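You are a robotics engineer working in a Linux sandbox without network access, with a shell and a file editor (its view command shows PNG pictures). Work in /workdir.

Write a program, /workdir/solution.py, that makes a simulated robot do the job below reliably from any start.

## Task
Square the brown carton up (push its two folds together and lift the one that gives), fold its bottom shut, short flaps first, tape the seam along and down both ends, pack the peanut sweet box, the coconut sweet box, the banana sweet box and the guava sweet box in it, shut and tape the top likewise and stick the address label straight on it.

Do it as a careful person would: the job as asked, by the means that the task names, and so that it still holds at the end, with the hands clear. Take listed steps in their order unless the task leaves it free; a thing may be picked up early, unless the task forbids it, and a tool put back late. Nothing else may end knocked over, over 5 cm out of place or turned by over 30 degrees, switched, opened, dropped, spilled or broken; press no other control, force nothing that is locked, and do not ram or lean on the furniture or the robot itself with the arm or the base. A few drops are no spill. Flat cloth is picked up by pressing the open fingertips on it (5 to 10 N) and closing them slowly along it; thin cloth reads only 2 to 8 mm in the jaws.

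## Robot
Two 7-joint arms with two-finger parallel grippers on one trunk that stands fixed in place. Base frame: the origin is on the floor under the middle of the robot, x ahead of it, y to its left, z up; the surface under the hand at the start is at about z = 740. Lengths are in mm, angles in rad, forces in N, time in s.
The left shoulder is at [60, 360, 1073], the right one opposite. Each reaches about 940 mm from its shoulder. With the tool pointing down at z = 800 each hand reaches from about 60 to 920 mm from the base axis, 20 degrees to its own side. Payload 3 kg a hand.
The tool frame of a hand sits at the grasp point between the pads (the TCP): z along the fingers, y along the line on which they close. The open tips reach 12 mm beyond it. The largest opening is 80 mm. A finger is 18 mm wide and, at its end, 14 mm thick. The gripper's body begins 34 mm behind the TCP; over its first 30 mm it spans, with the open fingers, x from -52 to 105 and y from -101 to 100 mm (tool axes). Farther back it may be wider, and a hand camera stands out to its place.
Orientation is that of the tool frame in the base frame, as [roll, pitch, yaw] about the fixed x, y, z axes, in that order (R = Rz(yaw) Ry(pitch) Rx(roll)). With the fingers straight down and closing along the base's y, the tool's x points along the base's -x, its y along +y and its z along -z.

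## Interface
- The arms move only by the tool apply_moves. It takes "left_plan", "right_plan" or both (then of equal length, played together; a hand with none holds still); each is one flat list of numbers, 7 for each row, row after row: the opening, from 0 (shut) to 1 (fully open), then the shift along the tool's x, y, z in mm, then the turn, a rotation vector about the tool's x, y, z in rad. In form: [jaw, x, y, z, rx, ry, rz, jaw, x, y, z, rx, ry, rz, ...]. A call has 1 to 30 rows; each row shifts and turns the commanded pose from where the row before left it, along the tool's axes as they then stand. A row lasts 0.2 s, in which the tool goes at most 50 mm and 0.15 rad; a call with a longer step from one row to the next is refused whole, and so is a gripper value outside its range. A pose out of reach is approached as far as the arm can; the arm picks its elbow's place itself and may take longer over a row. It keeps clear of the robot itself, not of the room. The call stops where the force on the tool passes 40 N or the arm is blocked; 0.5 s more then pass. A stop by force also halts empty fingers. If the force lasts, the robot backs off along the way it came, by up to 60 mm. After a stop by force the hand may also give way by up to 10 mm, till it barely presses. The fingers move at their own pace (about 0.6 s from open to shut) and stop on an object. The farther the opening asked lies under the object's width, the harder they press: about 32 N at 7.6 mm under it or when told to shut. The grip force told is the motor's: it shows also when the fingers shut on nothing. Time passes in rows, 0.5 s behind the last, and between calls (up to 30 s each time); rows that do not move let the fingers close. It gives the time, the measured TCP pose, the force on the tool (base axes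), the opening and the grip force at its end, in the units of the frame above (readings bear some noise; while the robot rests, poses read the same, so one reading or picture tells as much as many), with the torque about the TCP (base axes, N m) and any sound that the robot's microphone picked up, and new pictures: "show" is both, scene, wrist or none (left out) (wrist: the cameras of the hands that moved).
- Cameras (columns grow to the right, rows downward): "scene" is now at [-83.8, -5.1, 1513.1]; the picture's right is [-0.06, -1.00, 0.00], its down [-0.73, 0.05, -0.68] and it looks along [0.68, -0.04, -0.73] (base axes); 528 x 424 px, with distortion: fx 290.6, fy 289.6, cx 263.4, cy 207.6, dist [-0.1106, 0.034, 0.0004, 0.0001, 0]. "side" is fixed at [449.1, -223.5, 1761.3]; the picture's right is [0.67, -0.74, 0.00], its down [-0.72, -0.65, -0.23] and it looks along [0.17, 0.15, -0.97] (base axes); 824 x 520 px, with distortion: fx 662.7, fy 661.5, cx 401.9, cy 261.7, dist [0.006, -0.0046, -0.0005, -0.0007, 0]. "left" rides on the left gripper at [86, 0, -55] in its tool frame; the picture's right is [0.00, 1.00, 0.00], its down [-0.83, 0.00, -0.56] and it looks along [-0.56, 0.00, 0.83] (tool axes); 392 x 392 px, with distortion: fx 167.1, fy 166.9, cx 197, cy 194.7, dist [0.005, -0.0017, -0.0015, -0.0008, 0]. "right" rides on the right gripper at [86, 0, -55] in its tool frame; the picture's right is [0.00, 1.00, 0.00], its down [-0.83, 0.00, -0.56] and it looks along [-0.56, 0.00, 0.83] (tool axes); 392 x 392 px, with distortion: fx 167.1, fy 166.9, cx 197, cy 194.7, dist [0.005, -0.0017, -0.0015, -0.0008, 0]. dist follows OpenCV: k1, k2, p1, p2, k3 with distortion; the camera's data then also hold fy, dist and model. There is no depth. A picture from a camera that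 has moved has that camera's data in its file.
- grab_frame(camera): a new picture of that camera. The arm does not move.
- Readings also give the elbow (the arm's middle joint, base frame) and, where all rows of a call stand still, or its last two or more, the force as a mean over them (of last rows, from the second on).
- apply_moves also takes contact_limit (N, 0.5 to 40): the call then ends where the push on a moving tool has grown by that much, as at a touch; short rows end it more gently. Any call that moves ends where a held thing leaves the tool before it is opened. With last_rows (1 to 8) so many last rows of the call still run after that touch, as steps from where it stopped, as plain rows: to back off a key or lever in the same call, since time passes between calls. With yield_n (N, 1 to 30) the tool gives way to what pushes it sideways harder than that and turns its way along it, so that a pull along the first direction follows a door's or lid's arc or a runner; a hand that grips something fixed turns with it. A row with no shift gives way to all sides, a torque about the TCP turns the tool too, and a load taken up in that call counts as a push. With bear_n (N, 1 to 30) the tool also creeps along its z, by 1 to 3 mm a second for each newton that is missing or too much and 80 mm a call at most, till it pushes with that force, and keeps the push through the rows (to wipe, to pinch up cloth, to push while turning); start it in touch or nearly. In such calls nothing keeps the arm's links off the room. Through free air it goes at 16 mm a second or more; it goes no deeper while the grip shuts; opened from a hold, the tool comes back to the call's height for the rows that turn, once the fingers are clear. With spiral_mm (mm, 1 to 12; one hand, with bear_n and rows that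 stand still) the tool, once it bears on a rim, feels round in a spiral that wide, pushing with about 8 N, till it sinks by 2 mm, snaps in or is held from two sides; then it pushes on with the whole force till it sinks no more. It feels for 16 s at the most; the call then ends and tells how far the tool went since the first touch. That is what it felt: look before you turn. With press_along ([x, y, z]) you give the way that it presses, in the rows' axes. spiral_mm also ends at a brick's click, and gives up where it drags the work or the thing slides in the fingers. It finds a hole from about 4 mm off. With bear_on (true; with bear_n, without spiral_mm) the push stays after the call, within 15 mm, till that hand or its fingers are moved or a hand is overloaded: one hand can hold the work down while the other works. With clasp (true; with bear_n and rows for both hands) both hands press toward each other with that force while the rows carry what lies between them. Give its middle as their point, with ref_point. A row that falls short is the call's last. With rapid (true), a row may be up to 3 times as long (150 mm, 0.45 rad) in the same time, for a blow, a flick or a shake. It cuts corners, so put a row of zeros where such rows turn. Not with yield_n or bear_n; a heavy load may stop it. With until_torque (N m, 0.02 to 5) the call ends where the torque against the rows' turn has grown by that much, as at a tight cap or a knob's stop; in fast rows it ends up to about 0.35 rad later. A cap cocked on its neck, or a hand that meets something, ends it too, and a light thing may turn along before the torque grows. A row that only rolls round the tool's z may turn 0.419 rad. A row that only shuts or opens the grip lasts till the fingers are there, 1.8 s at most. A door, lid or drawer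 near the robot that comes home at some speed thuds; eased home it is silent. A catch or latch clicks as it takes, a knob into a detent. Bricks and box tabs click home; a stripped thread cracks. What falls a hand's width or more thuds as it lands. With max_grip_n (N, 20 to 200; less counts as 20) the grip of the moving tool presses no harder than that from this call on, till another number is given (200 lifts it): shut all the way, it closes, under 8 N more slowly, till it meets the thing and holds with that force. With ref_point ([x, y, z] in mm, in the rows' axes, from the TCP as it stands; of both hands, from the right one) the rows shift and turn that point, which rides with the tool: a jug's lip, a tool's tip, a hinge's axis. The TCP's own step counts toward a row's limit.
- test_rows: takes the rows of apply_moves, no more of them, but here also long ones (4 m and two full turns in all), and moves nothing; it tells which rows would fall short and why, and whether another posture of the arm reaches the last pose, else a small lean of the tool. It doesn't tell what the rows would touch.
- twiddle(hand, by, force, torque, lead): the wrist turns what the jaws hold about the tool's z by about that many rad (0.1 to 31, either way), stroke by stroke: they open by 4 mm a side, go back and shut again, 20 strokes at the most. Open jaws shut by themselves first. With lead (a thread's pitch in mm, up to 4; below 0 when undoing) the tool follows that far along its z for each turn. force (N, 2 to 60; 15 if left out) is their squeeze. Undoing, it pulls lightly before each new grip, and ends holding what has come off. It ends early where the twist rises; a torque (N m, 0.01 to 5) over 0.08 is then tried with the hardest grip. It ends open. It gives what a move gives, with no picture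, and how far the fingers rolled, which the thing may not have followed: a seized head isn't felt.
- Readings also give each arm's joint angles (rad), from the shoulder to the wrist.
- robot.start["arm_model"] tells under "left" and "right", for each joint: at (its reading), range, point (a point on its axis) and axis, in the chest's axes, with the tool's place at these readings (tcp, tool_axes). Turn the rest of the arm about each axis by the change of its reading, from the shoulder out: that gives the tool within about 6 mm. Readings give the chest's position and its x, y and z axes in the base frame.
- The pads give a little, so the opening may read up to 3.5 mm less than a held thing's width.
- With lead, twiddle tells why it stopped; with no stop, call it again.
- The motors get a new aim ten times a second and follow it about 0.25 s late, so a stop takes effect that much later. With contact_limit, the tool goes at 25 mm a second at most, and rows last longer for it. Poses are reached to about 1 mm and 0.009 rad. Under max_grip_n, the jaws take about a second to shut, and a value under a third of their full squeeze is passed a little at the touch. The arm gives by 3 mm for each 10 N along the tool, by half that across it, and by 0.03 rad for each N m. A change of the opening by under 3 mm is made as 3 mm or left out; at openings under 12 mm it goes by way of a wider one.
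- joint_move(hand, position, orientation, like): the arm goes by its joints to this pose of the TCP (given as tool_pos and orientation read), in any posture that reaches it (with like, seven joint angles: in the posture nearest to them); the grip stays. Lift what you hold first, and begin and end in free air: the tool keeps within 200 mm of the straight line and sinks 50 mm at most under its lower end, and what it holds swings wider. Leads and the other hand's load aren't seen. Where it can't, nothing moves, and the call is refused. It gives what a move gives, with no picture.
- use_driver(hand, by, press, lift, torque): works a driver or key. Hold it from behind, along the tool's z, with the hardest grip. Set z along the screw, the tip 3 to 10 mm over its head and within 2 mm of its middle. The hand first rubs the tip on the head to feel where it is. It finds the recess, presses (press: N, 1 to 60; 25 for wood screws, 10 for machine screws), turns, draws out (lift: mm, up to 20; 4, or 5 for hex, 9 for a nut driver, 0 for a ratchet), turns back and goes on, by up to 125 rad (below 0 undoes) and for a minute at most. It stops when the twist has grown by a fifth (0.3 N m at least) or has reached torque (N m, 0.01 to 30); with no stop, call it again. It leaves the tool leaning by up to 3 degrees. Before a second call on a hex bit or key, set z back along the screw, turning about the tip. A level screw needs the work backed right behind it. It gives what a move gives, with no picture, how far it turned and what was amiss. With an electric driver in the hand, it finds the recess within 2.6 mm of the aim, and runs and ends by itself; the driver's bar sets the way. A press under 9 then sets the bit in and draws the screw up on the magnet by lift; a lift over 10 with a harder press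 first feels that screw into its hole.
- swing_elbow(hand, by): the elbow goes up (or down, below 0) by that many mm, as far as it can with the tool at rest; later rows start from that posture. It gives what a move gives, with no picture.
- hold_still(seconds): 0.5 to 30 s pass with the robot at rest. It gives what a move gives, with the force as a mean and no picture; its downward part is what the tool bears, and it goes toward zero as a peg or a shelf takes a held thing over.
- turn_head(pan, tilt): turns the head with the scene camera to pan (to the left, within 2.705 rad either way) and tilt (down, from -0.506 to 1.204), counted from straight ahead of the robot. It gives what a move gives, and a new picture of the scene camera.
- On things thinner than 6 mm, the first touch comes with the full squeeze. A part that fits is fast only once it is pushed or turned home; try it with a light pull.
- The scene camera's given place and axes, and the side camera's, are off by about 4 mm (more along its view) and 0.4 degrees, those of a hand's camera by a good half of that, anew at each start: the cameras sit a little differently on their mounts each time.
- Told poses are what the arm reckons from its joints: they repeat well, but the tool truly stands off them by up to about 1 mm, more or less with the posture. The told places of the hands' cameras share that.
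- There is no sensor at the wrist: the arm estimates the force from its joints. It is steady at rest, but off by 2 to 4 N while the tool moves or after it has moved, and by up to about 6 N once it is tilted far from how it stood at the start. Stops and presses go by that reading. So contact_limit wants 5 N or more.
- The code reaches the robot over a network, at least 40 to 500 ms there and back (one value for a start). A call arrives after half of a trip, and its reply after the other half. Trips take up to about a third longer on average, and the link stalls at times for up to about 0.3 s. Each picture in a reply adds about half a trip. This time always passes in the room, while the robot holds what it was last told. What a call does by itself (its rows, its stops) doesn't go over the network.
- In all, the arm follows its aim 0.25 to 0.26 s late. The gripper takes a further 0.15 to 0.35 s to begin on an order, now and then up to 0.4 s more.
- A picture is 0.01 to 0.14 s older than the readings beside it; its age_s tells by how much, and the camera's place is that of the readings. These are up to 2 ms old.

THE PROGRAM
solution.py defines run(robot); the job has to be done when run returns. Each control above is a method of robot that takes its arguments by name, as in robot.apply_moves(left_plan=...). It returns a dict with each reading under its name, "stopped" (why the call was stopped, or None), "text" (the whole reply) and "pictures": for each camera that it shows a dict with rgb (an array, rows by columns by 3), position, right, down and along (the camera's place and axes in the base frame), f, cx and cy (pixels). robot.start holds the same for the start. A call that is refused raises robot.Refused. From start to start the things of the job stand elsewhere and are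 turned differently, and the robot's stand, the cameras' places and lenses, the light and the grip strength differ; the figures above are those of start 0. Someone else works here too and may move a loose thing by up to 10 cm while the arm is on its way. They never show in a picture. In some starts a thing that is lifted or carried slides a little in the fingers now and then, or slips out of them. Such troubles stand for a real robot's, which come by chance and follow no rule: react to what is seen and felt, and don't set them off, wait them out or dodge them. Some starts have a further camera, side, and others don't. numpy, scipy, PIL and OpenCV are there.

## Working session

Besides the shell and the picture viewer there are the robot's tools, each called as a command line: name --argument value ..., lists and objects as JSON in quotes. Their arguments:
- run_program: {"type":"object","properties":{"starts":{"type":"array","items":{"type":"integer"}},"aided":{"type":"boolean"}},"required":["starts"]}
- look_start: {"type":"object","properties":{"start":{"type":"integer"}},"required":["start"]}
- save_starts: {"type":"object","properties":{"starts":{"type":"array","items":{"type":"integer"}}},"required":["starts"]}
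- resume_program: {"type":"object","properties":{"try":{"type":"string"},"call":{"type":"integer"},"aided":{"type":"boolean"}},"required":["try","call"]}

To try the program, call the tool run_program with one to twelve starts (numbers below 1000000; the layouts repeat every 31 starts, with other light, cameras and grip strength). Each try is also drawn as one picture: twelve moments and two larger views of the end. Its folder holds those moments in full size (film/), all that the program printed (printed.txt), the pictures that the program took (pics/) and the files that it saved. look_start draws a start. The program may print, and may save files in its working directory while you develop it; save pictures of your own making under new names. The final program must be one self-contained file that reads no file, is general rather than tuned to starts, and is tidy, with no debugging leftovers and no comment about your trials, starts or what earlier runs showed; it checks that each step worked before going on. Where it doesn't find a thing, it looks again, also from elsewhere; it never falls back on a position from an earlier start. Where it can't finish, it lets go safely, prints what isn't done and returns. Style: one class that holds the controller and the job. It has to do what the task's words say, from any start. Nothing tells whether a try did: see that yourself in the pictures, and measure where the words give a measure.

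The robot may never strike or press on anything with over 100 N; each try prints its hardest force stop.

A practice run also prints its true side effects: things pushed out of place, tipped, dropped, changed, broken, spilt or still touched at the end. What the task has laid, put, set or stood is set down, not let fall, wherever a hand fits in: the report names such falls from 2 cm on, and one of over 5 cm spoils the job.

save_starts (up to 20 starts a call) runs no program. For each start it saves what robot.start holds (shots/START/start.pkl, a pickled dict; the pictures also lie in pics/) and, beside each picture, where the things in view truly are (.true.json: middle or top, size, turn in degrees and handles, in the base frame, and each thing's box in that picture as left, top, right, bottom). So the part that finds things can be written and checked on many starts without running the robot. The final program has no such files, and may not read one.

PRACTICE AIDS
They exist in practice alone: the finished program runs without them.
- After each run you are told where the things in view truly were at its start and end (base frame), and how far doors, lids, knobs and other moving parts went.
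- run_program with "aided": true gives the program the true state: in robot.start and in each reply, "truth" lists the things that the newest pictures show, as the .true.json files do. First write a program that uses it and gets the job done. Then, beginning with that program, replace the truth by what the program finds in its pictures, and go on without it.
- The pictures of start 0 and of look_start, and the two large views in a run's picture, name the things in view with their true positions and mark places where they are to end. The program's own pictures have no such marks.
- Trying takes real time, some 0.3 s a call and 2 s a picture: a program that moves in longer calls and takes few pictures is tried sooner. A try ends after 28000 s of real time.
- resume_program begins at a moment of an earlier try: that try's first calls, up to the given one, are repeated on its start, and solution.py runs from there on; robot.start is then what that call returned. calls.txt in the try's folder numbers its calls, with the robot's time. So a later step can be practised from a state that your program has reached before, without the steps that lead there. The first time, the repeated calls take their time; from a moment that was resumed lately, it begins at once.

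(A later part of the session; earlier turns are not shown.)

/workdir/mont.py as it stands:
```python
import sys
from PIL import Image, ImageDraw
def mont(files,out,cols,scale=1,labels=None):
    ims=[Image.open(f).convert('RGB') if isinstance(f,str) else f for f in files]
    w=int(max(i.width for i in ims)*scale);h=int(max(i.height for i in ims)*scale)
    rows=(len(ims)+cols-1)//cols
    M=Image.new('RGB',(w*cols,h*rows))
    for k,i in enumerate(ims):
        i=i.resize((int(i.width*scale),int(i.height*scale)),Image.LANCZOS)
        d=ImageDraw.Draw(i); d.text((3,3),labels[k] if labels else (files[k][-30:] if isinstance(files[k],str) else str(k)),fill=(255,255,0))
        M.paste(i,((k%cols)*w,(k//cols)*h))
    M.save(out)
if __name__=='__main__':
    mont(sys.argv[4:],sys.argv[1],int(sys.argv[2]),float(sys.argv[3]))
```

```bash
cd /workdir && ls && wc -l src/*.py && cat exp/f7.py && cat mk && cat dev.py aid.py
```

```text
__pycache__
aid.py
dev.py
dry.py
exp
kin.py
last.sh
lay.py
lib.py
mk
mk.sh
mock.py
mont.py
pics
runs
shots
solution.py
src
start0
t1.py
v
vis.py
  155 src/a_head.py
  155 src/c_motion.py
  151 src/e_flaps.py
   55 src/f_late.py
   84 src/g_pack.py
    4 src/z_tail.py
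  604 total

def run(robot):
    s = boot(robot)
    def see(tag):
        s.truth = {}; s.picture('right'); t = s.truth.get('address label', {})
        print(tag, {k: t.get(k) for k in ('centre', 'size', 'yaw', 'tilt', 'foot_top_z')}, s.measured('left')[:3, 3], s.force('left'), s.gap('left'), s.heard[s.told:]); s.told = len(s.heard)
    def take(s):
        ahead = X; edge = vec(713, 110, 815) - 50 * ahead
        R = aim(cos(35) * ahead - sin(35) * UP, np.cross(UP, ahead))
        G = pose(edge + 13 * ahead - 12 * R[:, 2], R)
        s.move(right=s.way_to('right', pose((660, -70, 915), tool(90, 42)), 1, 1000))
        s.move(left=s.way_to('left', shift(G, -30 * ahead + 10 * UP), 0.3, 950)); see('ready'); s.picture('left')
        s.move(left=[shift(G, -25 * ahead), G], step=5, spare=['feeder']); see('at')
        s.grip('left', 0); see('pinched')
        for d in (10, 25, 50, 90):
            s.move(left=shift(G, -d * R[:, 2]), step=4, spare=['feeder']); see(d)
        s.picture('left')
    s.play([('take', take)])
#!/usr/bin/env python3
"""mk exp.py [runprefix checkpoint]  -> solution.py (dev build);  mk final -> tidy build"""
import sys, glob, pickle, base64, py_compile
src = ''.join(open(f).read() for f in sorted(glob.glob('src/*.py')))
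if sys.argv[1] != 'final':
    src += open('dev.py').read() + open('aid.py').read() + open(sys.argv[1]).read()
    if len(sys.argv) > 2:
        d = glob.glob('runs/%s*' % sys.argv[2])[0]; ck = pickle.load(open(d + '/ck.pkl', 'rb'))
        n, st = ck[sys.argv[3]]
        if len(sys.argv) > 4: n = int(sys.argv[4])
        print('try', d[5:], 'call', n, [l for l in open(d + '/calls.txt') if l.split() and l.split()[0] == str(n)])
        src += '\nCK = %r\n' % base64.b64encode(pickle.dumps((n, st)))
open('solution.py', 'w').write(src); py_compile.compile('solution.py', doraise=True)

import pickle, os, base64
np.set_printoptions(suppress=True, precision=2, linewidth=220)
CK = None
class Count:
    def __init__(s, r, n): s._r, s.n, s.start, s.Refused = r, n, r.start, r.Refused
    def __getattr__(s, k):
        f = getattr(s._r, k)
        def g(**kw):
            s.n += 1
            return f(**kw)
        return g
class Dev(CartonPacker):
    truth = {}
    def take(s, o):
        t = o.get('truth')
        if t:
            s.truth = dict(s.truth)
            for k in (t['things'] if isinstance(t, dict) else t): s.truth[k['name']] = k
        with open('log.txt', 'a') as f:
            f.write(f"{s.robot.n} t={o.get('t')} " + ' | '.join(f"{h[0]} {o.get(h + '_tool_pos')} F{o.get(h + '_contact_force')} g{o.get(h + '_finger_gap')} q{o.get(h + '_joint angles')}" for h in HANDS) + f" {o.get('heard') or ''} {o.get('stopped') or ''}\n")
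        return super().take(o)
    def true_carton(s, cams=('side', 'scene')):
        s.truth = {}
        for c in cams:
            s.picture(c)
            if sum(n.startswith('brown carton') for n in s.truth) >= 7: break
        t = {n[13:]: v for n, v in s.truth.items() if n.startswith('brown carton')}
        w = [v['now'] if 'back' not in n else 180 - v['now'] for n, v in t.items() if n.endswith('wall')]
        th = np.mean(w) if w else 90; e = vec(cos(th), 0, sin(th)); n = vec(-sin(th), 0, cos(th))
        mid = {'front': vec(0, 0, -1.75), 'back': 150 * e + vec(0, 0, 1.75), 'left': vec(-105, 0, 0) + 75 * e + 1.75 * n, 'right': vec(105, 0, 0) + 75 * e - 1.75 * n}
        A = []; B = []
        for k, v in t.items():
            p = k.split()
            if k == '': A.append(mid['front']); B.append(v['centre'])
            elif p[-1] == 'wall': A.append(mid[p[0]]); B.append(v['centre'])
            elif p[-1] == 'flap': A.append(mid[p[0]] + vec(0, (51 if p[0] in ('front', 'back') else 47) * (1 if p[1] == 'top' else -1), 0)); B.append(v['pivot'])
        if len(A) < 3: return None, th, ''
        A = np.array(A) - 75 * e; B = np.array(B, float)
        R = Rotation.align_vectors(B - B.mean(0), A - A.mean(0))[0].as_matrix(); c = B.mean(0) - R @ A.mean(0)
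        sh = lambda n: ''.join(w[0] if w not in ('back', 'bottom') else {'back': 'k', 'bottom': 'B'}[w] for w in n.split()[:2])
        return pose(c, np.c_[R[:, 0], -R[:, 2], R[:, 1]]), th, ' '.join(f"{sh(n)}={v['now']:.0f}" for n, v in sorted(t.items()) if n.endswith('flap'))
    def note(s, tag=''):
        if not s.truth and 'truth' not in s.robot.start: return None, 0
        K, th, fl = s.true_carton()
        where = f"c={np.round(K[:3, 3])} x={K[:3, 0]} z={K[:3, 2]}" if K is not None else '?'
        print(f" #{s.robot.n} t={s.reading['t']:.0f} {tag}: {where} th={th:.1f} {fl} Fl{s.force('left')} Fr{s.force('right')} {' '.join(s.heard[s.told:])}")
        s.told = len(s.heard)
        return K, th
    told = 0
    def checkpoint(s, name):
        d = {k: v for k, v in s.__dict__.items() if k not in ('robot', 'reading', 'ck', 'truth')}
        s.ck[name] = (s.robot.n, d)
        s.ck[name] = pickle.loads(pickle.dumps(s.ck[name]))
        pickle.dump(s.ck, open('ck.pkl', 'wb'))
    def play(s, steps):
        s.ck = {}
        for st in steps:
            name = st if isinstance(st, str) else st[0]
            s.checkpoint(name)
            print('STEP', name, 'call', s.robot.n, 't', round(s.reading['t']))
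            try:
                getattr(s, st)() if isinstance(st, str) else st[1](s)
            except Trouble as e:
                print('TROUBLE', e); s.note('trouble'); s.checkpoint('trouble')
                for h in HANDS: print(h, s.measured(h)[:3, 3], s.reading[h + '_joint angles'])
                return
        s.checkpoint('end')
def boot(robot):
    n, d = pickle.loads(base64.b64decode(CK)) if CK else (0, {})
    s = Dev(Count(robot, n)); s.__dict__.update(d); return s

def _find_carton(s, *a, **k):
    K, th = s.note('find')
    s.centre = K[:3, 3]
    a = K[:3, 0] if abs(K[2, 0]) < .7 else K[:3, 2]
    a = unit(vec(a[0], a[1], 0)); s.along = a * np.sign(a @ getattr(s, 'along', X)); s.theta = th
Dev.find_carton = _find_carton
def _things(s):
    s.truth = {}; s.picture('side'); s.picture('scene')
    for n, t in s.truth.items():
        k = n.split()[0] if 'sweet' in n else {'label feeder': 'feeder', 'red tape gun': 'gun'}.get(n)
        if k and t['foot_top_z'][0] < 742: s.things[k] = (pose(t['centre'], spin(UP, t['yaw'])), tuple(t['size']))
Dev.true_things = _things
def _find_sweet(s, name, *a, **k):
    s.true_things(); print(name, s.things[name][0][:3, 3], heading(s.things[name][0][:3, 0])); return s.things[name][0]
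Dev.find_sweet = _find_sweet
def sweets(s):
    s.truth = {}; s.picture('side'); s.picture('left')
    print('   ', [(n[:3], np.round(np.array(t['centre']) - s.centre * [1, 1, 0]).tolist(), t['yaw'], t.get('tilt')) for n, t in s.truth.items() if 'sweet' in n and np.linalg.norm(np.array(t['centre']) - s.centre) < 150])
Dev.sweets = sweets
def _find_gun(s, *a, **k):
    s.true_things(); return s.things['gun'][0] if 'gun' in s.things else s.gun
Dev.find_gun = _find_gun
def _gun_note(s, tag):
    s.truth = {}; s.picture('right'); t = s.truth.get('red tape gun')
    if not t: s.picture('side'); t = s.truth.get('red tape gun')
    if not t: return print(tag, 'gun unseen')
    G = np.linalg.inv(s.measured('right') @ np.linalg.inv(s.in_gun)); c, h = place(G, t['centre']), place(G, t['handles'][0])
    print('  gun', tag, 'centre', np.round(c, 1), 'handle', np.round(h, 1), 'droop %.1f' % np.degrees(np.arctan2(h[2] - c[2], c[0] - h[0])), s.force('right'), s.reading['right_joint angles'])
Dev.gun_note = _gun_note
```

```bash
cd /workdir && cat src/a_head.py src/c_motion.py
```

```text
"""Square, close, tape, pack and label a carton with two arms.

Lengths are in mm, forces in N and angles in degrees; poses are 4 x 4 matrices in the base frame.
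"""
import cv2
import numpy as np
from scipy.spatial.transform import Rotation

HANDS = ('left', 'right')
SIDE = {'left': 1, 'right': -1}
X, Y, UP = np.eye(3)
TABLE = 740.0

# The carton: half its inner length and width, the board, the flaps and their hinges' distance from its middle.
HALF_LENGTH, HALF_WIDTH, BOARD, FLAP = 105.0, 75.0, 3.5, 76.0
LONG_HINGE, SHORT_HINGE = 51.0, 47.0
LID = LONG_HINGE + BOARD / 2

# The tape gun in its own frame: the roller's middle and radius, and where the handle is taken.
ROLLER, ROLLER_RADIUS = np.array([141.4, -49.6, 0.0]), 12.3

SWEETS = {'peanut': (85, 52, 38), 'coconut': (80, 55, 34), 'banana': (88, 48, 30), 'guava': (75, 50, 36)}


# The hand's body, block, camera and wrist as boxes in the tool frame.
HAND_PARTS = [((-20, -102, -60), (20, 102, -35)), ((-30, -102, -105), (30, 102, -60)), ((-53, -16, -84), (-30, 16, -46)),
              ((30, -18, -83), (105, 18, -50)), ((-45, -45, -250), (45, 45, -115)), ((-20, -100, -160), (20, -45, -120))]


class Trouble(Exception):
    """A step did not work."""


def vec(*values):
    return np.array(values, float)


def unit(v):
    return np.asarray(v, float) / np.linalg.norm(v)


def sin(degrees):
    return np.sin(np.radians(degrees))


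def cos(degrees):
    return np.cos(np.radians(degrees))


def wrap(degrees, period=360):
    return (degrees + period / 2) % period - period / 2


def heading(v):
    return np.degrees(np.arctan2(v[1], v[0]))


def spin(axis, degrees):
    return cv2.Rodrigues(np.radians(degrees) * np.asarray(axis, float))[0]


def aim(z, x):
    """The orientation with this z axis and its x axis as near to x as can be."""
    z = unit(z)
    x = unit(x - z * (x @ z))
    return np.column_stack([x, np.cross(z, x), z])


def tool(yaw=0.0, pitch=0.0):
    """The fingers pointing down and pitched toward the heading yaw, the camera behind them."""
    return spin(UP, yaw) @ spin(Y, -pitch) @ aim(-UP, -X)


def pose(point, orientation=np.eye(3)):
    frame = np.eye(4)
    frame[:3, :3], frame[:3, 3] = orientation, point
    return frame


def place(frame, points):
    return np.asarray(points, float) @ frame[:3, :3].T + frame[:3, 3]


def shift(frame, by):
    return pose(frame[:3, 3] + by, frame[:3, :3])


def turn_about(frame, point, axis, degrees):
    rotation = spin(axis, degrees)
    return pose(point + rotation @ (frame[:3, 3] - point), rotation @ frame[:3, :3])


def turn_between(a, b):
    return Rotation.from_matrix(a[:3, :3].T @ b[:3, :3]).as_rotvec()


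def yaw_of(frame):
    """The heading of a tool's pose once its fingers are swung straight down."""
    swing = Rotation.align_vectors([-UP], [frame[:3, 2]])[0]
    return heading(swing.apply(-frame[:3, 0]))


def shoulder(hand):
    return vec(60, 360 * SIDE[hand], 1073)


def slack(hand, frame):
    """How much farther the arm could stretch in this pose of its tool."""
    back = shoulder(hand) - place(frame, (0, 0, -210))
    return 715 - np.linalg.norm(back - 88 * unit(back - frame[:3, 2] * (back @ frame[:3, 2])))


def lattice(low, high, pitch=14):
    """Points spread over the faces of a box."""
    axes = [np.linspace(a, b, int(np.ceil((b - a) / pitch)) + 1) for a, b in zip(low, high)]
    points = np.stack(np.meshgrid(*axes), -1).reshape(-1, 3)
    return points[((points == low) | (points == high)).any(1)]


def finger_points(jaw):
    return vec(*[(x, side * (40 * jaw + y), z) for x in (-9, 0, 9) for side in (-1, 1)
                 for z, thickness in ((12, 14), (0, 16), (-12, 19), (-24, 24), (-35, 26)) for y in (0, thickness)])


def box_distance(points, frame, size):
    """How far the nearest of the points lies outside a box; below zero inside it."""
    beyond = np.abs((points - frame[:3, 3]) @ frame[:3, :3]) - np.divide(size, 2)
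    return (np.linalg.norm(np.maximum(beyond, 0), axis=-1) + np.minimum(beyond.max(-1), 0)).min()


def touching(orientation, point, normal, gap=0.0):
    """The tool's pose in which the fingertips just meet, at this point, a face with this outward normal."""
    tips = vec(*[(x, y, 12) for x in (-9, 9) for y in (-13 - gap / 2, 13 + gap / 2)]) @ orientation.T
    depth = tips @ normal
    return pose(point - tips[depth < depth.min() + 1.5].mean(0), orientation)


def on_flap(hinge, inward, angle, radius):
    """A point on the outer face of a flap that is folded inward by angle, and that face's normal."""
    normal = sin(angle) * UP - cos(angle) * inward
    return hinge + radius * (cos(angle) * UP + sin(angle) * inward) + BOARD / 2 * normal, normal


def look_pose(point, along, distance, back):
    """The tool's pose in which its camera, on the side back of the fingers, looks along at point."""
    orientation = aim(along, back) @ aim(vec(-0.563, 0, 0.826), X).T
    return pose(point - distance * unit(along) - orientation @ vec(86, 0, -55), orientation)


def gun_frame(roller, down, travel):
    """The gun's frame with its roller at this point, pointing along down and taping along travel."""
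    y = -aim(down, travel)[:, 0]
    axes = np.column_stack([unit(down), y, np.cross(unit(down), y)])
    return pose(roller - axes @ ROLLER, axes)


class CartonPacker:
    """The controller and the job."""

    def __init__(self, robot):
        self.robot = robot
        self.reading = {}
        self.heard = []
        self.take(robot.start)
        self.target = {hand: self.measured(hand) for hand in HANDS}
        self.jaw = {hand: 1.0 for hand in HANDS}
        self.hand_points = np.vstack([lattice(*part) for part in HAND_PARTS])
        self.load = {hand: np.empty((0, 3)) for hand in HANDS}
        self.things = {}

    # ---------------------------------------------------------------- moving

    def take(self, reply):
        self.reading.update(reply)
        if reply.get('heard'):
            self.heard += [sound.strip() for sound in str(reply['heard']).split(',')]
        return reply

    def measured(self, hand):
        turn = Rotation.from_euler('xyz', self.reading[hand + '_orientation'])
        return pose(self.reading[hand + '_tool_pos'], turn.as_matrix())

    def force(self, hand):
        return np.array(self.reading[hand + '_contact_force'])

    def gap(self, hand):
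        return self.reading[hand + '_finger_gap']

    def clearance(self, hand, frame, jaw, spare=()):
        """The least distance from the hand and its load to the things on the table, and the nearest thing."""
        body = place(frame, self.hand_points)
        points = np.vstack([body, place(frame, finger_points(jaw)), place(frame, self.load[hand])])
        distances = [(box_distance(points, *box), name) for name, box in self.things.items() if name not in spare]
        return min(distances + [(body[:, 2].min() - TABLE, 'table')])

    def interpolate(self, ways, step, turn):
        """Cuts ways of poses or (pose, opening) pairs, played together, into rows of (pose, opening).

        The rows are short wherever a hand is low enough to meet something.
        """
        now = {hand: (self.target[hand], self.jaw[hand]) for hand in ways}
        rows = {hand: [] for hand in ways}
        for index in range(max(map(len, ways.values()))):
            legs = {}
            for hand, way in ways.items():
                entry = way[min(index, len(way) - 1)]
                goal, jaw = entry if isinstance(entry, tuple) else (entry, now[hand][1])
                start = now[hand][0]
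                goal = start if goal is None else goal
                legs[hand] = (start, goal[:3, 3] - start[:3, 3], turn_between(start, goal), jaw)
                now[hand] = (goal, jaw)
            length = max(np.linalg.norm(leg[1]) for leg in legs.values())
            angle = max(np.degrees(np.linalg.norm(leg[2])) for leg in legs.values())
            part, height = 0.0, min(leg[0][2, 3] for leg in legs.values())
            while part < 1 - 1e-9:
                short = min(step, np.interp(height - TABLE, [95, 140], [10, step]))
                part += (1 - part) / np.ceil((1 - part) * max(length / short, angle / turn, 1) - 1e-6)
                for hand, (start, travel, rotation, jaw) in legs.items():
                    turned = start[:3, :3] @ cv2.Rodrigues(rotation * part)[0]
                    rows[hand].append((pose(start[:3, 3] + travel * part, turned), jaw))
                height = min(sequence[-1][0][2, 3] for sequence in rows.values())
        return rows

    def plans(self, rows):
        plans = {}
        for hand, sequence in rows.items():
            before, numbers = self.target[hand], []
            for frame, jaw in sequence:
                travel = before[:3, :3].T @ (frame[:3, 3] - before[:3, 3])
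                numbers += [jaw, *travel, *turn_between(before, frame)]
                before = frame
            plans[hand + '_plan'] = [float(number) for number in numbers]
        return plans

    @staticmethod
    def ways(left, right):
        given = {'left': left, 'right': right}
        return {hand: way if isinstance(way, list) else [way] for hand, way in given.items() if way is not None}

    def falls_short(self, plans):
        text = self.robot.test_rows(**plans)['text']
        return text if 'fall short' in text else None

    def reachable(self, left=None, right=None):
        rows = self.interpolate(self.ways(left, right), 2000, 100)
        return not self.falls_short(self.plans(rows))

    def move(self, left=None, right=None, step=45.0, turn=8.0, spare=(), **options):
        """Takes the hands along their ways; tells whether they went on to the end.

        Only the things named in spare may be touched.
        """
        rows = self.interpolate(self.ways(left, right), step, turn)
        for hand, sequence in rows.items():
            least = min(1, self.clearance(hand, self.target[hand], self.jaw[hand], spare)[0] - 1)
            distance, name = min(self.clearance(hand, *row, spare) for row in sequence)
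            if distance < least:
                raise Trouble(f'the {hand} hand would meet the {name}')
        for first in range(0, len(next(iter(rows.values()))), 30):
            batch = {hand: sequence[first:first + 30] for hand, sequence in rows.items()}
            plans = self.plans(batch)
            short = self.falls_short(plans)
            if short:
                raise Trouble('out of reach: ' + short)
            reply = self.take(self.robot.apply_moves(**plans, **options))
            for hand, sequence in batch.items():
                self.target[hand], self.jaw[hand] = sequence[-1]
            if reply['stopped']:
                self.target.update({hand: self.measured(hand) for hand in batch})
                if 'contact_limit' in options:
                    return False
                raise Trouble('stopped: ' + str(reply['stopped']))
        return True

    def way_to(self, hand, goal, jaw=None, height=1020.0):
        """A way up, across and down to goal on which the wrist stays within its range."""
        start = self.target[hand]
        ends = [shift(frame, max(0, height - frame[2, 3]) * UP) for frame in (start, goal)]
        ends = [shift(end, max(0, 15 - slack(hand, end)) * unit((shoulder(hand) - end[:3, 3]) * (1, 1, 0))) for end in ends]
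        yaws = [wrap(yaw_of(frame) + 45) - 45 for frame in (start, goal)]
        parts = np.linspace(0, 1, int(abs(yaws[1] - yaws[0]) // 100) + 2)[1:-1]
        between = [pose((1 - p) * ends[0][:3, 3] + p * ends[1][:3, 3], tool(np.interp(p, [0, 1], yaws))) for p in parts]
        return [ends[0], *between, (ends[1], self.jaw[hand] if jaw is None else jaw), goal]

    def nudge(self, hand, by, **options):
        return self.move(**{hand: shift(self.target[hand], by)}, **options)

    def grip(self, hand, jaw, **options):
        self.move(**{hand: [(None, jaw)] * 3}, **options)
        return self.gap(hand)

    def wait(self, seconds):
        self.take(self.robot.hold_still(seconds=seconds))

    def picture(self, camera):
        return self.take(self.robot.grab_frame(camera=camera))['pictures'][camera]

    def park(self, *hands):
        """Raises the hands, takes them to their own sides and sets the arms in their usual posture."""
        ways = {}
        for hand in hands:
            lifted = shift(self.target[hand], max(0, 1020 - self.target[hand][2, 3]) * UP)
            ways[hand] = [lifted, pose((430, 400 * SIDE[hand] - 60, 1060), tool())]
        self.move(**ways)
        for hand in hands:
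            usual = vec(0.15 * SIDE[hand] - 0.15, -0.5, 0, 2.6, 0, 1.05, 0.15 * SIDE[hand] - 0.15)
            if np.abs(self.reading[hand + '_joint angles'] - usual).max() > 0.5:
                self.take(self.robot.joint_move(hand=hand, position=self.target[hand][:3, 3].tolist(),
                                                orientation=[np.pi, 0.0, np.pi], like=usual.tolist()))
```

```bash
cd /workdir && cat src/e_flaps.py src/f_late.py src/g_pack.py src/z_tail.py
```

```text
    # ---------------------------------------------------------------- flaps and tape

    def fold_top_short_flaps(self):
        self.find_carton()
        outward = {'left': -self.along, 'right': self.along}

        def push(hand, angle, back=0):
            hinge = self.centre + (HALF_LENGTH + BOARD / 2) * outward[hand] + SHORT_HINGE * UP
            point, normal = on_flap(hinge, -outward[hand], angle, np.interp(angle, [0, 55, 85], [62, 55, 42]))
            lean = 25 if hand == 'left' else np.interp(angle, [20, 80], [8, 20])
            return touching(tool(heading(-outward[hand]), lean), point + back * normal, normal)

        self.move(right=pose((self.centre[0] + 60, self.centre[1] - 200, 1040), tool(90)))
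        self.move(**{h: [(shift(push(h, 0, 22), 90 * UP), 0.0), push(h, 0, 22), push(h, 0, 6)] for h in HANDS})
        self.move(**{h: [push(h, angle) for angle in range(0, 106, 15)] for h in HANDS}, step=6)
        self.note('shorts')
        self.wait(12)
        self.move(**{h: [push(h, 80), push(h, 60), push(h, 45, 10), shift(push(h, 45, 10), 110 * UP)] for h in HANDS}, step=20)
        self.move(left=shift(self.target['left'], 200 * Y), right=pose((self.centre[0] + 30, self.centre[1] - 200, 1040), tool(90)))

    def fold_long_flaps(self, opened):
        """The right hand keeps the short flaps down until the left long flap lies over them."""
        self.find_carton()
        across = np.cross(UP, self.along)

        def push(hand, angle, back=0):
            outward = SIDE[hand] * across
            hinge = self.centre + (HALF_WIDTH + BOARD / 2) * outward + LONG_HINGE * UP
            point, normal = on_flap(hinge, -outward, angle, np.interp(angle, [0, 25, 50, 80], [66, 64, 58, 50]))
            return touching(tool(heading(-outward), 35), point + back * normal, normal, 48)

        def come(hand, back):
            ready = shift(push(hand, opened), back * SIDE[hand] * across)
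            self.move(**{hand: [(shift(ready, 90 * UP), 0.6), ready]})

        holder = pose(self.centre - 44 * across + (SHORT_HINGE - 2) * UP, tool(heading(across)))
        self.move(right=[(shift(holder, 150 * UP), 1.0), shift(holder, 70 * UP)])
        self.move(right=holder, step=8)
        self.note('holder')
        come('left', 35)
        self.move(left=[push('left', angle) for angle in np.linspace(opened, 50, 8)], step=6)
        self.note('left 50')
        self.move(right=shift(holder, 140 * UP))
        self.note('holder out')
        come('right', 55)
        self.move(right=[push('right', angle) for angle in np.linspace(opened, 50, 8)], step=6)
        self.note('right 50')
        self.move(**{h: [push(h, angle) for angle in (60, 70, 80, 92)] for h in HANDS}, step=5)
        self.note('both')
        self.wait(8)
        self.move(**{h: [push(h, 70), push(h, 50), push(h, 35), shift(push(h, 35), 80 * UP)] for h in HANDS}, step=15)
        self.park(*HANDS)

    def hold_seam(self):
        """The left hand presses both long flaps shut near the robot's end of the seam."""
        hold = touching(tool(heading(self.along), 10), self.centre - 65 * self.along + LID * UP, UP, 80)
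        self.move(left=[(shift(hold, 130 * UP), 1.0), shift(hold, 70 * UP)])
        self.move(left=shift(hold, 8 * UP), step=8)
        self.grip('left', 0.3)
        self.move(left=shift(hold, -7 * UP), step=3)

    def take_gun(self):
        self.gun = self.find_gun()
        self.in_gun = pose((-40, -17.5, 7), tool(0, -20))
        self.things.pop('gun', None)
        self.move(right=self.way_to('right', self.gun @ self.in_gun, 0.6))
        self.grip('right', 0, max_grip_n=200)
        way = self.gun_way()
        self.move(right=way[1:-1], step=20, turn=4)
        self.feel_roller()
        self.move(right=way[-1])
        self.gun_note('up')

    def feel_roller(self):
        """Sets the roller on the table to learn how far the gun stands out of the fingers."""
        def height(frame):
            return place(frame @ np.linalg.inv(self.in_gun), ROLLER)[2] - ROLLER_RADIUS - TABLE

        before = self.force('right')[2]
        self.nudge('right', (6 - height(self.target['right'])) * UP)
        while self.force('right')[2] - before < 5:
            if height(self.target['right']) < -15:
                raise Trouble('the tape gun is not in the hand')
            self.nudge('right', -3 * UP, step=2)
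            print('  feel', height(self.target['right']), height(self.measured('right')), self.force('right')[2] - before)
        self.in_gun = shift(self.in_gun, -height(self.measured('right')) * X)

    def gun_way(self):
        """Stands the gun up beside the carton. Its nose stays on the table, or it would droop in the fingers."""
        upright = gun_frame(vec(self.centre[0] + 100, min(self.centre[1] - 220, -440), 0), -UP, -X)
        rim = ROLLER + vec(*[(ROLLER_RADIUS * cos(a), ROLLER_RADIUS * sin(a), z) for a in range(0, 360, 15) for z in (-29, 27)])
        way = []
        for part in np.linspace(0, 1, 10):
            orientation = self.gun[:3, :3] @ cv2.Rodrigues(part * turn_between(self.gun, upright))[0]
            roller = (1 - part) * place(self.gun, ROLLER) + part * place(upright, ROLLER)
            frame = pose(roller - orientation @ ROLLER, orientation)
            rise = TABLE + np.interp(part, [0, 0.1, 0.7, 1], [0, 0.5, 1.5, 30]) - place(frame, rim)[:, 2].min()
            way.append(shift(frame, rise * UP) @ self.in_gun)
        return way + [shift(way[-1], (self.centre[2] - TABLE + 50) * UP)]

    def put_gun_back(self):
        way = self.gun_way()[::-1]
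        self.move(right=way[:2])
        self.move(right=way[2:], step=20, turn=4)
        self.gun_note('down')
        self.grip('right', 0.6)
        self.nudge('right', 80 * UP)
        self.park('right')

    def run_tape(self, ex=0, ez=0):
        """Rolls the tape up the far end, along the seam toward the robot and down the near end.

        The roller is aimed a few mm inside the card, and less so at the two edges, where it would jam.
        """
        across, end = np.cross(UP, self.along), HALF_LENGTH + BOARD

        def at(along, up, tilt):
            roller = self.centre + (along + ex) * self.along + (LID + up + ez) * UP
            down, travel = -sin(tilt) * self.along - cos(tilt) * UP, sin(tilt) * UP - cos(tilt) * self.along
            return gun_frame(roller, down, travel) @ self.in_gun

        def go(*stages, step=5):
            self.move(right=[at(*stage) for stage in stages], step=step)
            print(stages[-1], np.round(place(self.measured('right') @ np.linalg.inv(self.in_gun), ROLLER) - self.centre - LID * UP, 1), self.force('right'), self.gap('right'), self.heard[self.told:]); self.told = len(self.heard)

        go((end + 35, 50, 0), (end + 25, -48, 0), step=30)
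        go((end + 14, -48, 0), (end + 3, -44, 0), step=3)
        go((end + 3, 3, 0))
        go((end + 2, 10, 0), (end - 2, 12, 0), step=3)
        go((end - 12, 9.5, 0), (end - 22, 7.5, 0), (45, 7.5, 0))
        side = touching(tool(heading(-across), 30), self.centre + 58 * across + LID * UP, UP, 80)
        lifted = shift(self.target['left'], 40 * UP)
        self.move(left=[lifted, shift(lifted, 120 * across), (shift(side, 40 * across + 40 * UP), 1.0), shift(side, 8 * UP)])
        self.move(left=shift(side, -9 * UP), step=3)
        go((-30, 7, -15), (-end, 6, -45))
        go((-end - 10, 5, -48), (-end - 11, -1, -50), step=3)
        go((-end - 7, -9, -50), (-end - 4, -16, -50), step=3)
        go((-end - 4, -48, -50))
        go((-end - 25, -48, -50))
        self.move(right=[at(-end - 28, 10, -45), at(-end, 90, -30)], left=[shift(side, 40 * UP), shift(side, 150 * across + 100 * UP)], step=25)
        self.note('off')

    def tape(self):
        self.find_carton()
        self.hold_seam()
        self.find_carton()
        self.take_gun()
        self.run_tape()
        self.park('left')
        self.put_gun_back()

    # ---------------------------------------------------------------- turning over, packing

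    def tip_over(self, start, offset):
        """Tips the carton a quarter turn away from the robot, clasped by its long walls at offset from the middle.

        The fingertips only hold on card while they are nearly square to it.
        """
        across = np.cross(UP, self.along)
        outline = vec(*[(x, 0, z) for x in (-108.5, 108.5) for z in (-LID, LONG_HINGE + FLAP)])

        def palm(hand, angle, away, clear):
            inward = -SIDE[hand] * across
            lean = -10 if start == 180 else 10
            upright = aim(cos(lean) * inward - sin(lean) * UP, UP)
            orientation = spin(across, start + angle) @ upright
            middle = vec(*self.centre[:2], TABLE + clear - (outline @ spin(Y, start + angle).T)[:, 2].min())
            point = middle + spin(across, angle) @ offset - inward * (HALF_WIDTH + BOARD + away)
            return pose(point - orientation @ vec(9 * np.sign(lean), 0, 12), orientation)

        def both(*stages, **options):
            self.move(**{hand: [palm(hand, *stage) for stage in stages] for hand in HANDS}, **options)

        self.move(**{hand: (palm(hand, 0, 40, 60), 0.65) for hand in HANDS})
        both((0, 25, 0), (0, 10, 0))
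        both((0, -5, 0), step=3)
        self.note('clasped')
        both(*[(angle, -5, 10) for angle in range(0, 91, 10)], step=15, turn=5)
        self.note('tipped')
        both((90, -5, 0), (90, 4, 0), step=3)
        both((90, 30, 0), (90, 40, 60))

    def turn_over(self):
        self.find_carton()
        self.tip_over(180, 33 * UP - 55 * self.along)
        self.find_carton()
        self.tip_over(270, 50 * UP - 36 * self.along)
        self.park(*HANDS)
        self.find_carton()

    def spread_flaps(self):
        """Bends both long flaps outward so that the hand can dip into the carton."""
        across = np.cross(UP, self.along)

        def push(hand, angle):
            outward = SIDE[hand] * across
            point, normal = on_flap(self.centre + HALF_WIDTH * outward + LONG_HINGE * UP, outward, angle, 56)
            orientation = aim(-cos(25) * UP - sin(25) * outward, outward)
            return pose(point - orientation @ vec(9, 0, 12), orientation)

        self.move(**{h: [(shift(push(h, -20), 70 * UP), 0.6), push(h, -20)] for h in HANDS})
        self.move(**{h: [push(h, angle) for angle in range(-10, 81, 10)] for h in HANDS}, step=6)
        self.note('spread')
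        self.wait(3)
        self.move(**{h: [push(h, 60), push(h, 40), shift(push(h, 30), 120 * UP)] for h in HANDS}, step=20)
        self.find_carton()
    def put_sweet(self, name, end, base):
        """Lowers the held box into the far (end 1) or near (end -1) half of the carton, onto the height base."""
        width, height = SWEETS[name][1:]
        yaw = heading(self.along) - (0 if end > 0 else 180)
        on_floor = base < TABLE + 10
        orientation = tool(yaw, 6 if on_floor else 0)

        def at(out, z):
            return pose(vec(*(self.centre + end * out * self.along)[:2], z), orientation)

        out, low = (55, TABLE + 61) if on_floor else (45, base + height - 4)
        self.move(left=self.way_to('left', at(40, 930), height=1000))
        self.move(left=[at(40, 862), at(out, 838)], step=12)
        self.move(left=at(out, low), step=5)
        self.note('down'); print(self.measured('left')[:3, 3]); self.sweets()
        self.grip('left', (width + 12) / 80)
        self.move(left=[at(out, 838), at(40, 862)], step=15)
        self.move(left=at(40, 1000))
        self.sweets()

    def grasps(self, name, box, tilted):
        """The ways to take a box by its long sides, each with its clearance, the best first."""
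        length, width, height = SWEETS[name]
        offset, tilt = (length / 2 - 10, 28) if tilted else (-7, 0)
        jaw, found = min(1, (width + 22) / 80), []
        for yaw in wrap(heading(box[:3, 0]) + vec(0, 180) + 45) - 45:
            grasp = pose(box[:3, 3] + spin(UP, yaw) @ vec(offset, 0, height / 2 + 1), tool(yaw, -tilt))
            room = min(self.clearance('left', shift(grasp, rise * UP), jaw, [name])[0] for rise in (0, 20, 40))
            room = min(room, slack('left', shift(grasp, 50 * UP)))
            if -190 < yaw < 90:
                found.append((min(room, 12) - abs(yaw + 60) / 100, room, grasp, jaw))
        return [entry[1:] for entry in sorted(found, key=lambda entry: -entry[0])]

    def slide(self, hand, name, touch, goal):
        """Presses the fingertips on a thing at the pose touch and slides it along the table to the pose goal."""
        self.move(**{hand: self.way_to(hand, shift(touch, 25 * UP), 0.2)})
        self.move(**{hand: shift(touch, -3 * UP)}, step=3, spare=[name])
        print('press', self.force(hand))
        self.move(**{hand: shift(goal, -3 * UP)}, step=8, turn=4, spare=[name])
        print('slid', self.force(hand))
        del self.things[name]
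        self.nudge(hand, 100 * UP)

    def free_sweet(self, name, tilted):
        """Slides a box that stands too close to something to where the hand can take it."""
        box, size = self.things[name]
        outline = lattice(-vec(*size) / 2, vec(*size) / 2)
        others = [thing for other, thing in self.things.items() if other != name]

        def room(frame):
            return min(box_distance(place(frame, outline), *thing) for thing in others)

        top, outward = box[:3, 3] + size[2] / 2 * UP, heading(box[:3, 3] - shoulder('left'))
        touches = [touching(tool(outward + turn, pitch), top, UP, 16) for turn, pitch in ((0, 0), (-90, 0), (90, 0), (0, 10))]
        touch = max(touches, key=lambda frame: min(12, self.clearance('left', frame, 0.2, [name])[0], slack('left', frame) - 5))
        for distance in range(20, 200, 20):
            for direction in range(0, 360, 20):
                by = distance * spin(UP, direction) @ X
                if (min(room(shift(box, part * by)) for part in np.linspace(0.1, 1, 10)) > min(room(box) - 1, 10)
                        and self.grasps(name, shift(box, by), tilted)[0][0] > 14):
                    print('slide', by)
                    return self.slide('left', name, touch, shift(touch, by))
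        raise Trouble(f'there is no room to take the {name} sweet box')

    def take_sweet(self, name, tilted):
        room, grasp, jaw = self.grasps(name, self.find_sweet(name), tilted)[0]
        if room < 5:
            self.free_sweet(name, tilted)
            room, grasp, jaw = self.grasps(name, self.find_sweet(name), tilted)[0]
        self.move(left=self.way_to('left', shift(grasp, 50 * UP), jaw, 1000), spare=[name])
        self.move(left=grasp, step=8, spare=[name])
        del self.things[name]
        print('gap', self.grip('left', 0, max_grip_n=20))
        self.move(left=shift(grasp, (1000 - grasp[2, 3]) * UP))

    def pack(self):
        levels = {1: TABLE + 2 * BOARD, -1: TABLE + 2 * BOARD}
        for name, end in zip(SWEETS, (1, -1, 1, -1)):
            self.take_sweet(name, levels[end] < TABLE + 10)
            self.find_carton()
            self.put_sweet(name, end, levels[end])
            levels[end] += SWEETS[name][2]
        self.park('left')



def run(robot):
    CartonPacker(robot).run()
```

resume_program --try "074_start22" --call 617 --aided true

```text
start 22: the program ran to its end; ended at 817 s after 25 calls; force stops 0; side effects: parcel label is still touched; picture: runs/076_start22/film.png
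truly, at the start (base frame, mm): brown carton middle [556.0, -105.0, 742.0], turned -90.0 degrees; peanut sweet box middle [448.0, 73.0, 759.0], turned -55.0 degrees; brown carton inside top [512.0, -105.0, 818.0], turned -90.0 degrees; coconut sweet box middle [478.0, 246.0, 757.0], turned -126.0 degrees; banana sweet box middle [556.0, 143.0, 755.0], turned -169.0 degrees; guava sweet box middle [770.0, 1.0, 758.0], turned 15.0 degrees; address label middle [713.0, 110.0, 815.0], turned -90.0 degrees; brown carton back top flap middle [644.0, -256.0, 751.0], turned to 0.0 degrees (shut 90.0, open 0.0); brown carton back wall middle [555.0, -255.0, 751.0], turned to 178.0 degrees (shut 90.0, open 0.0); label feeder middle [746.0, 110.0, 777.0], turned -90.0 degrees; brown carton back bottom flap middle [466.0, -255.0, 751.0], turned to 0.0 degrees (shut 90.0, open 0.0); brown carton front top flap middle [645.0, -106.0, 742.0], turned to 0.0 degrees (shut 90.0, open 0.0); brown carton left top flap middle [641.0, -76.0, 748.0], turned to 0.0 degrees (shut 90.0, open 0.0); brown carton left wall middle [556.0, -75.0, 748.0], turned to 2.0 degrees (shut 90.0, open 0.0); brown carton front bottom flap middle [467.0, -105.0, 742.0], turned to 0.0 degrees (shut 90.0, open 0.0); red tape gun middle [614.0, -566.0, 769.0], turned 10.0 degrees
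truly, at the end (base frame, mm): brown carton middle [547.0, -144.0, 792.0], turned 2.0 degrees; address label middle [631.0, 109.0, 840.0], turned -90.0 degrees; brown carton right top flap middle [620.0, -219.0, 839.0], turned to 90.0 degrees (shut 90.0, open 0.0); brown carton front top flap middle [548.0, -183.0, 843.0], turned to 90.3 degrees (shut 90.0, open 0.0); label feeder middle [746.0, 110.0, 777.0], turned -90.0 degrees; brown carton right wall middle [658.0, -217.0, 792.0], turned to 88.8 degrees (shut 90.0, open 0.0); brown carton back top flap middle [554.0, -260.0, 843.0], turned to 90.3 degrees (shut 90.0, open 0.0); brown carton left top flap middle [483.0, -223.0, 839.0], turned to 90.0 degrees (shut 90.0, open 0.0); brown carton left wall middle [444.0, -225.0, 792.0], turned to 88.8 degrees (shut 90.0, open 0.0); leaflet middle [1004.0, -240.0, 873.0], turned -90.0 degrees
truly, parts that move: brown carton back top flap turns from 90 (shut) to 0 (open) degrees: 0 at the start, 0 to 90.3 on the way, 90.3 at the end; brown carton back wall turns from 90 (shut) to 0 (open) degrees: 178 at the start, 91.2 to 178 on the way, 91.2 at the end; brown carton back bottom flap turns from 90 (shut) to 0 (open) degrees: 0 at the start, 0 to 0 on the way, 0 at the end; brown carton front top flap turns from 90 (shut) to 0 (open) degrees: 0 at the start, 0 to 90.3 on the way, 90.3 at the end; brown carton left top flap turns from 90 (shut) to 0 (open) degrees: 0 at the start, 0 to 90 on the way, 90 at the end; brown carton left wall turns from 90 (shut) to 0 (open) degrees: 2 at the start, 2 to 88.8 on the way, 88.8 at the end; brown carton front bottom flap turns from 90 (shut) to 0 (open) degrees: 0 at the start, 0 to 0 on the way, 0 at the end; brown carton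 right top flap turns from 90 (shut) to 0 (open) degrees: 90 at the start, 90 to 90 on the way, 90 at the end
STEP take call 617 t 795
ready {'centre': [713.0, 110.0, 815.0], 'size': [64.0, 100.0, 0.0], 'yaw': -90.0, 'tilt': 0, 'foot_top_z': [814.0, 816.0]} [636.7 110.  832.5] [ 2.8  1.8 -1.8] 23.8 []
at {'centre': [713.0, 110.0, 815.0], 'size': [64.0, 100.0, 0.0], 'yaw': -90.0, 'tilt': 0, 'foot_top_z': [814.0, 816.0]} [666.7 109.7 821.9] [ 0.2  2.3 -3.4] 23.8 []
pinched {'centre': [714.0, 110.0, 821.0], 'size': [64.0, 100.0, 0.0], 'yaw': -90.0, 'tilt': 0, 'foot_top_z': [815.0, 827.0]} [667.2 109.7 827.5] [3.5 3.5 8.6] 3.1 []
10 {'centre': [703.0, 110.0, 833.0], 'size': [64.0, 100.0, 0.0], 'yaw': -90.0, 'tilt': 33, 'foot_top_z': [815.0, 851.0]} [660.2 109.8 831.2] [5.7 1.4 5.7] 1.6 []
25 {'centre': [693.0, 109.0, 826.0], 'size': [64.0, 100.0, 0.0], 'yaw': -90.0, 'tilt': 3, 'foot_top_z': [815.0, 836.0]} [645.8 109.1 836.2] [ 1.3  2.8 -1.7] 0.4 []
50 {'centre': [672.0, 109.0, 833.0], 'size': [64.0, 100.0, 0.0], 'yaw': -90.0, 'tilt': 19, 'foot_top_z': [815.0, 850.0]} [625.6 109.  850.1] [ 1.5  1.5 -2.1] 0.4 []
90 {'centre': [631.0, 109.0, 840.0], 'size': [64.0, 100.0, 0.0], 'yaw': -90.0, 'tilt': 44, 'foot_top_z': [807.0, 873.0]} [593.1 109.3 873.1] [ 1.3  2.3 -3.8] 0.4 []
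```

```bash
cd /workdir && python3 mont.py v/m.png 5 0.8 $(ls runs/076*/pics/*{left,right}.png|sort) && ls runs/076*/pics/ | head -30
```

```text
696_right.json
696_right.png
697_left.json
697_left.png
700_right.json
700_right.png
703_right.json
703_right.png
706_right.json
706_right.png
709_right.json
709_right.png
712_right.json
712_right.png
715_right.json
715_right.png
716_left.json
716_left.png
```

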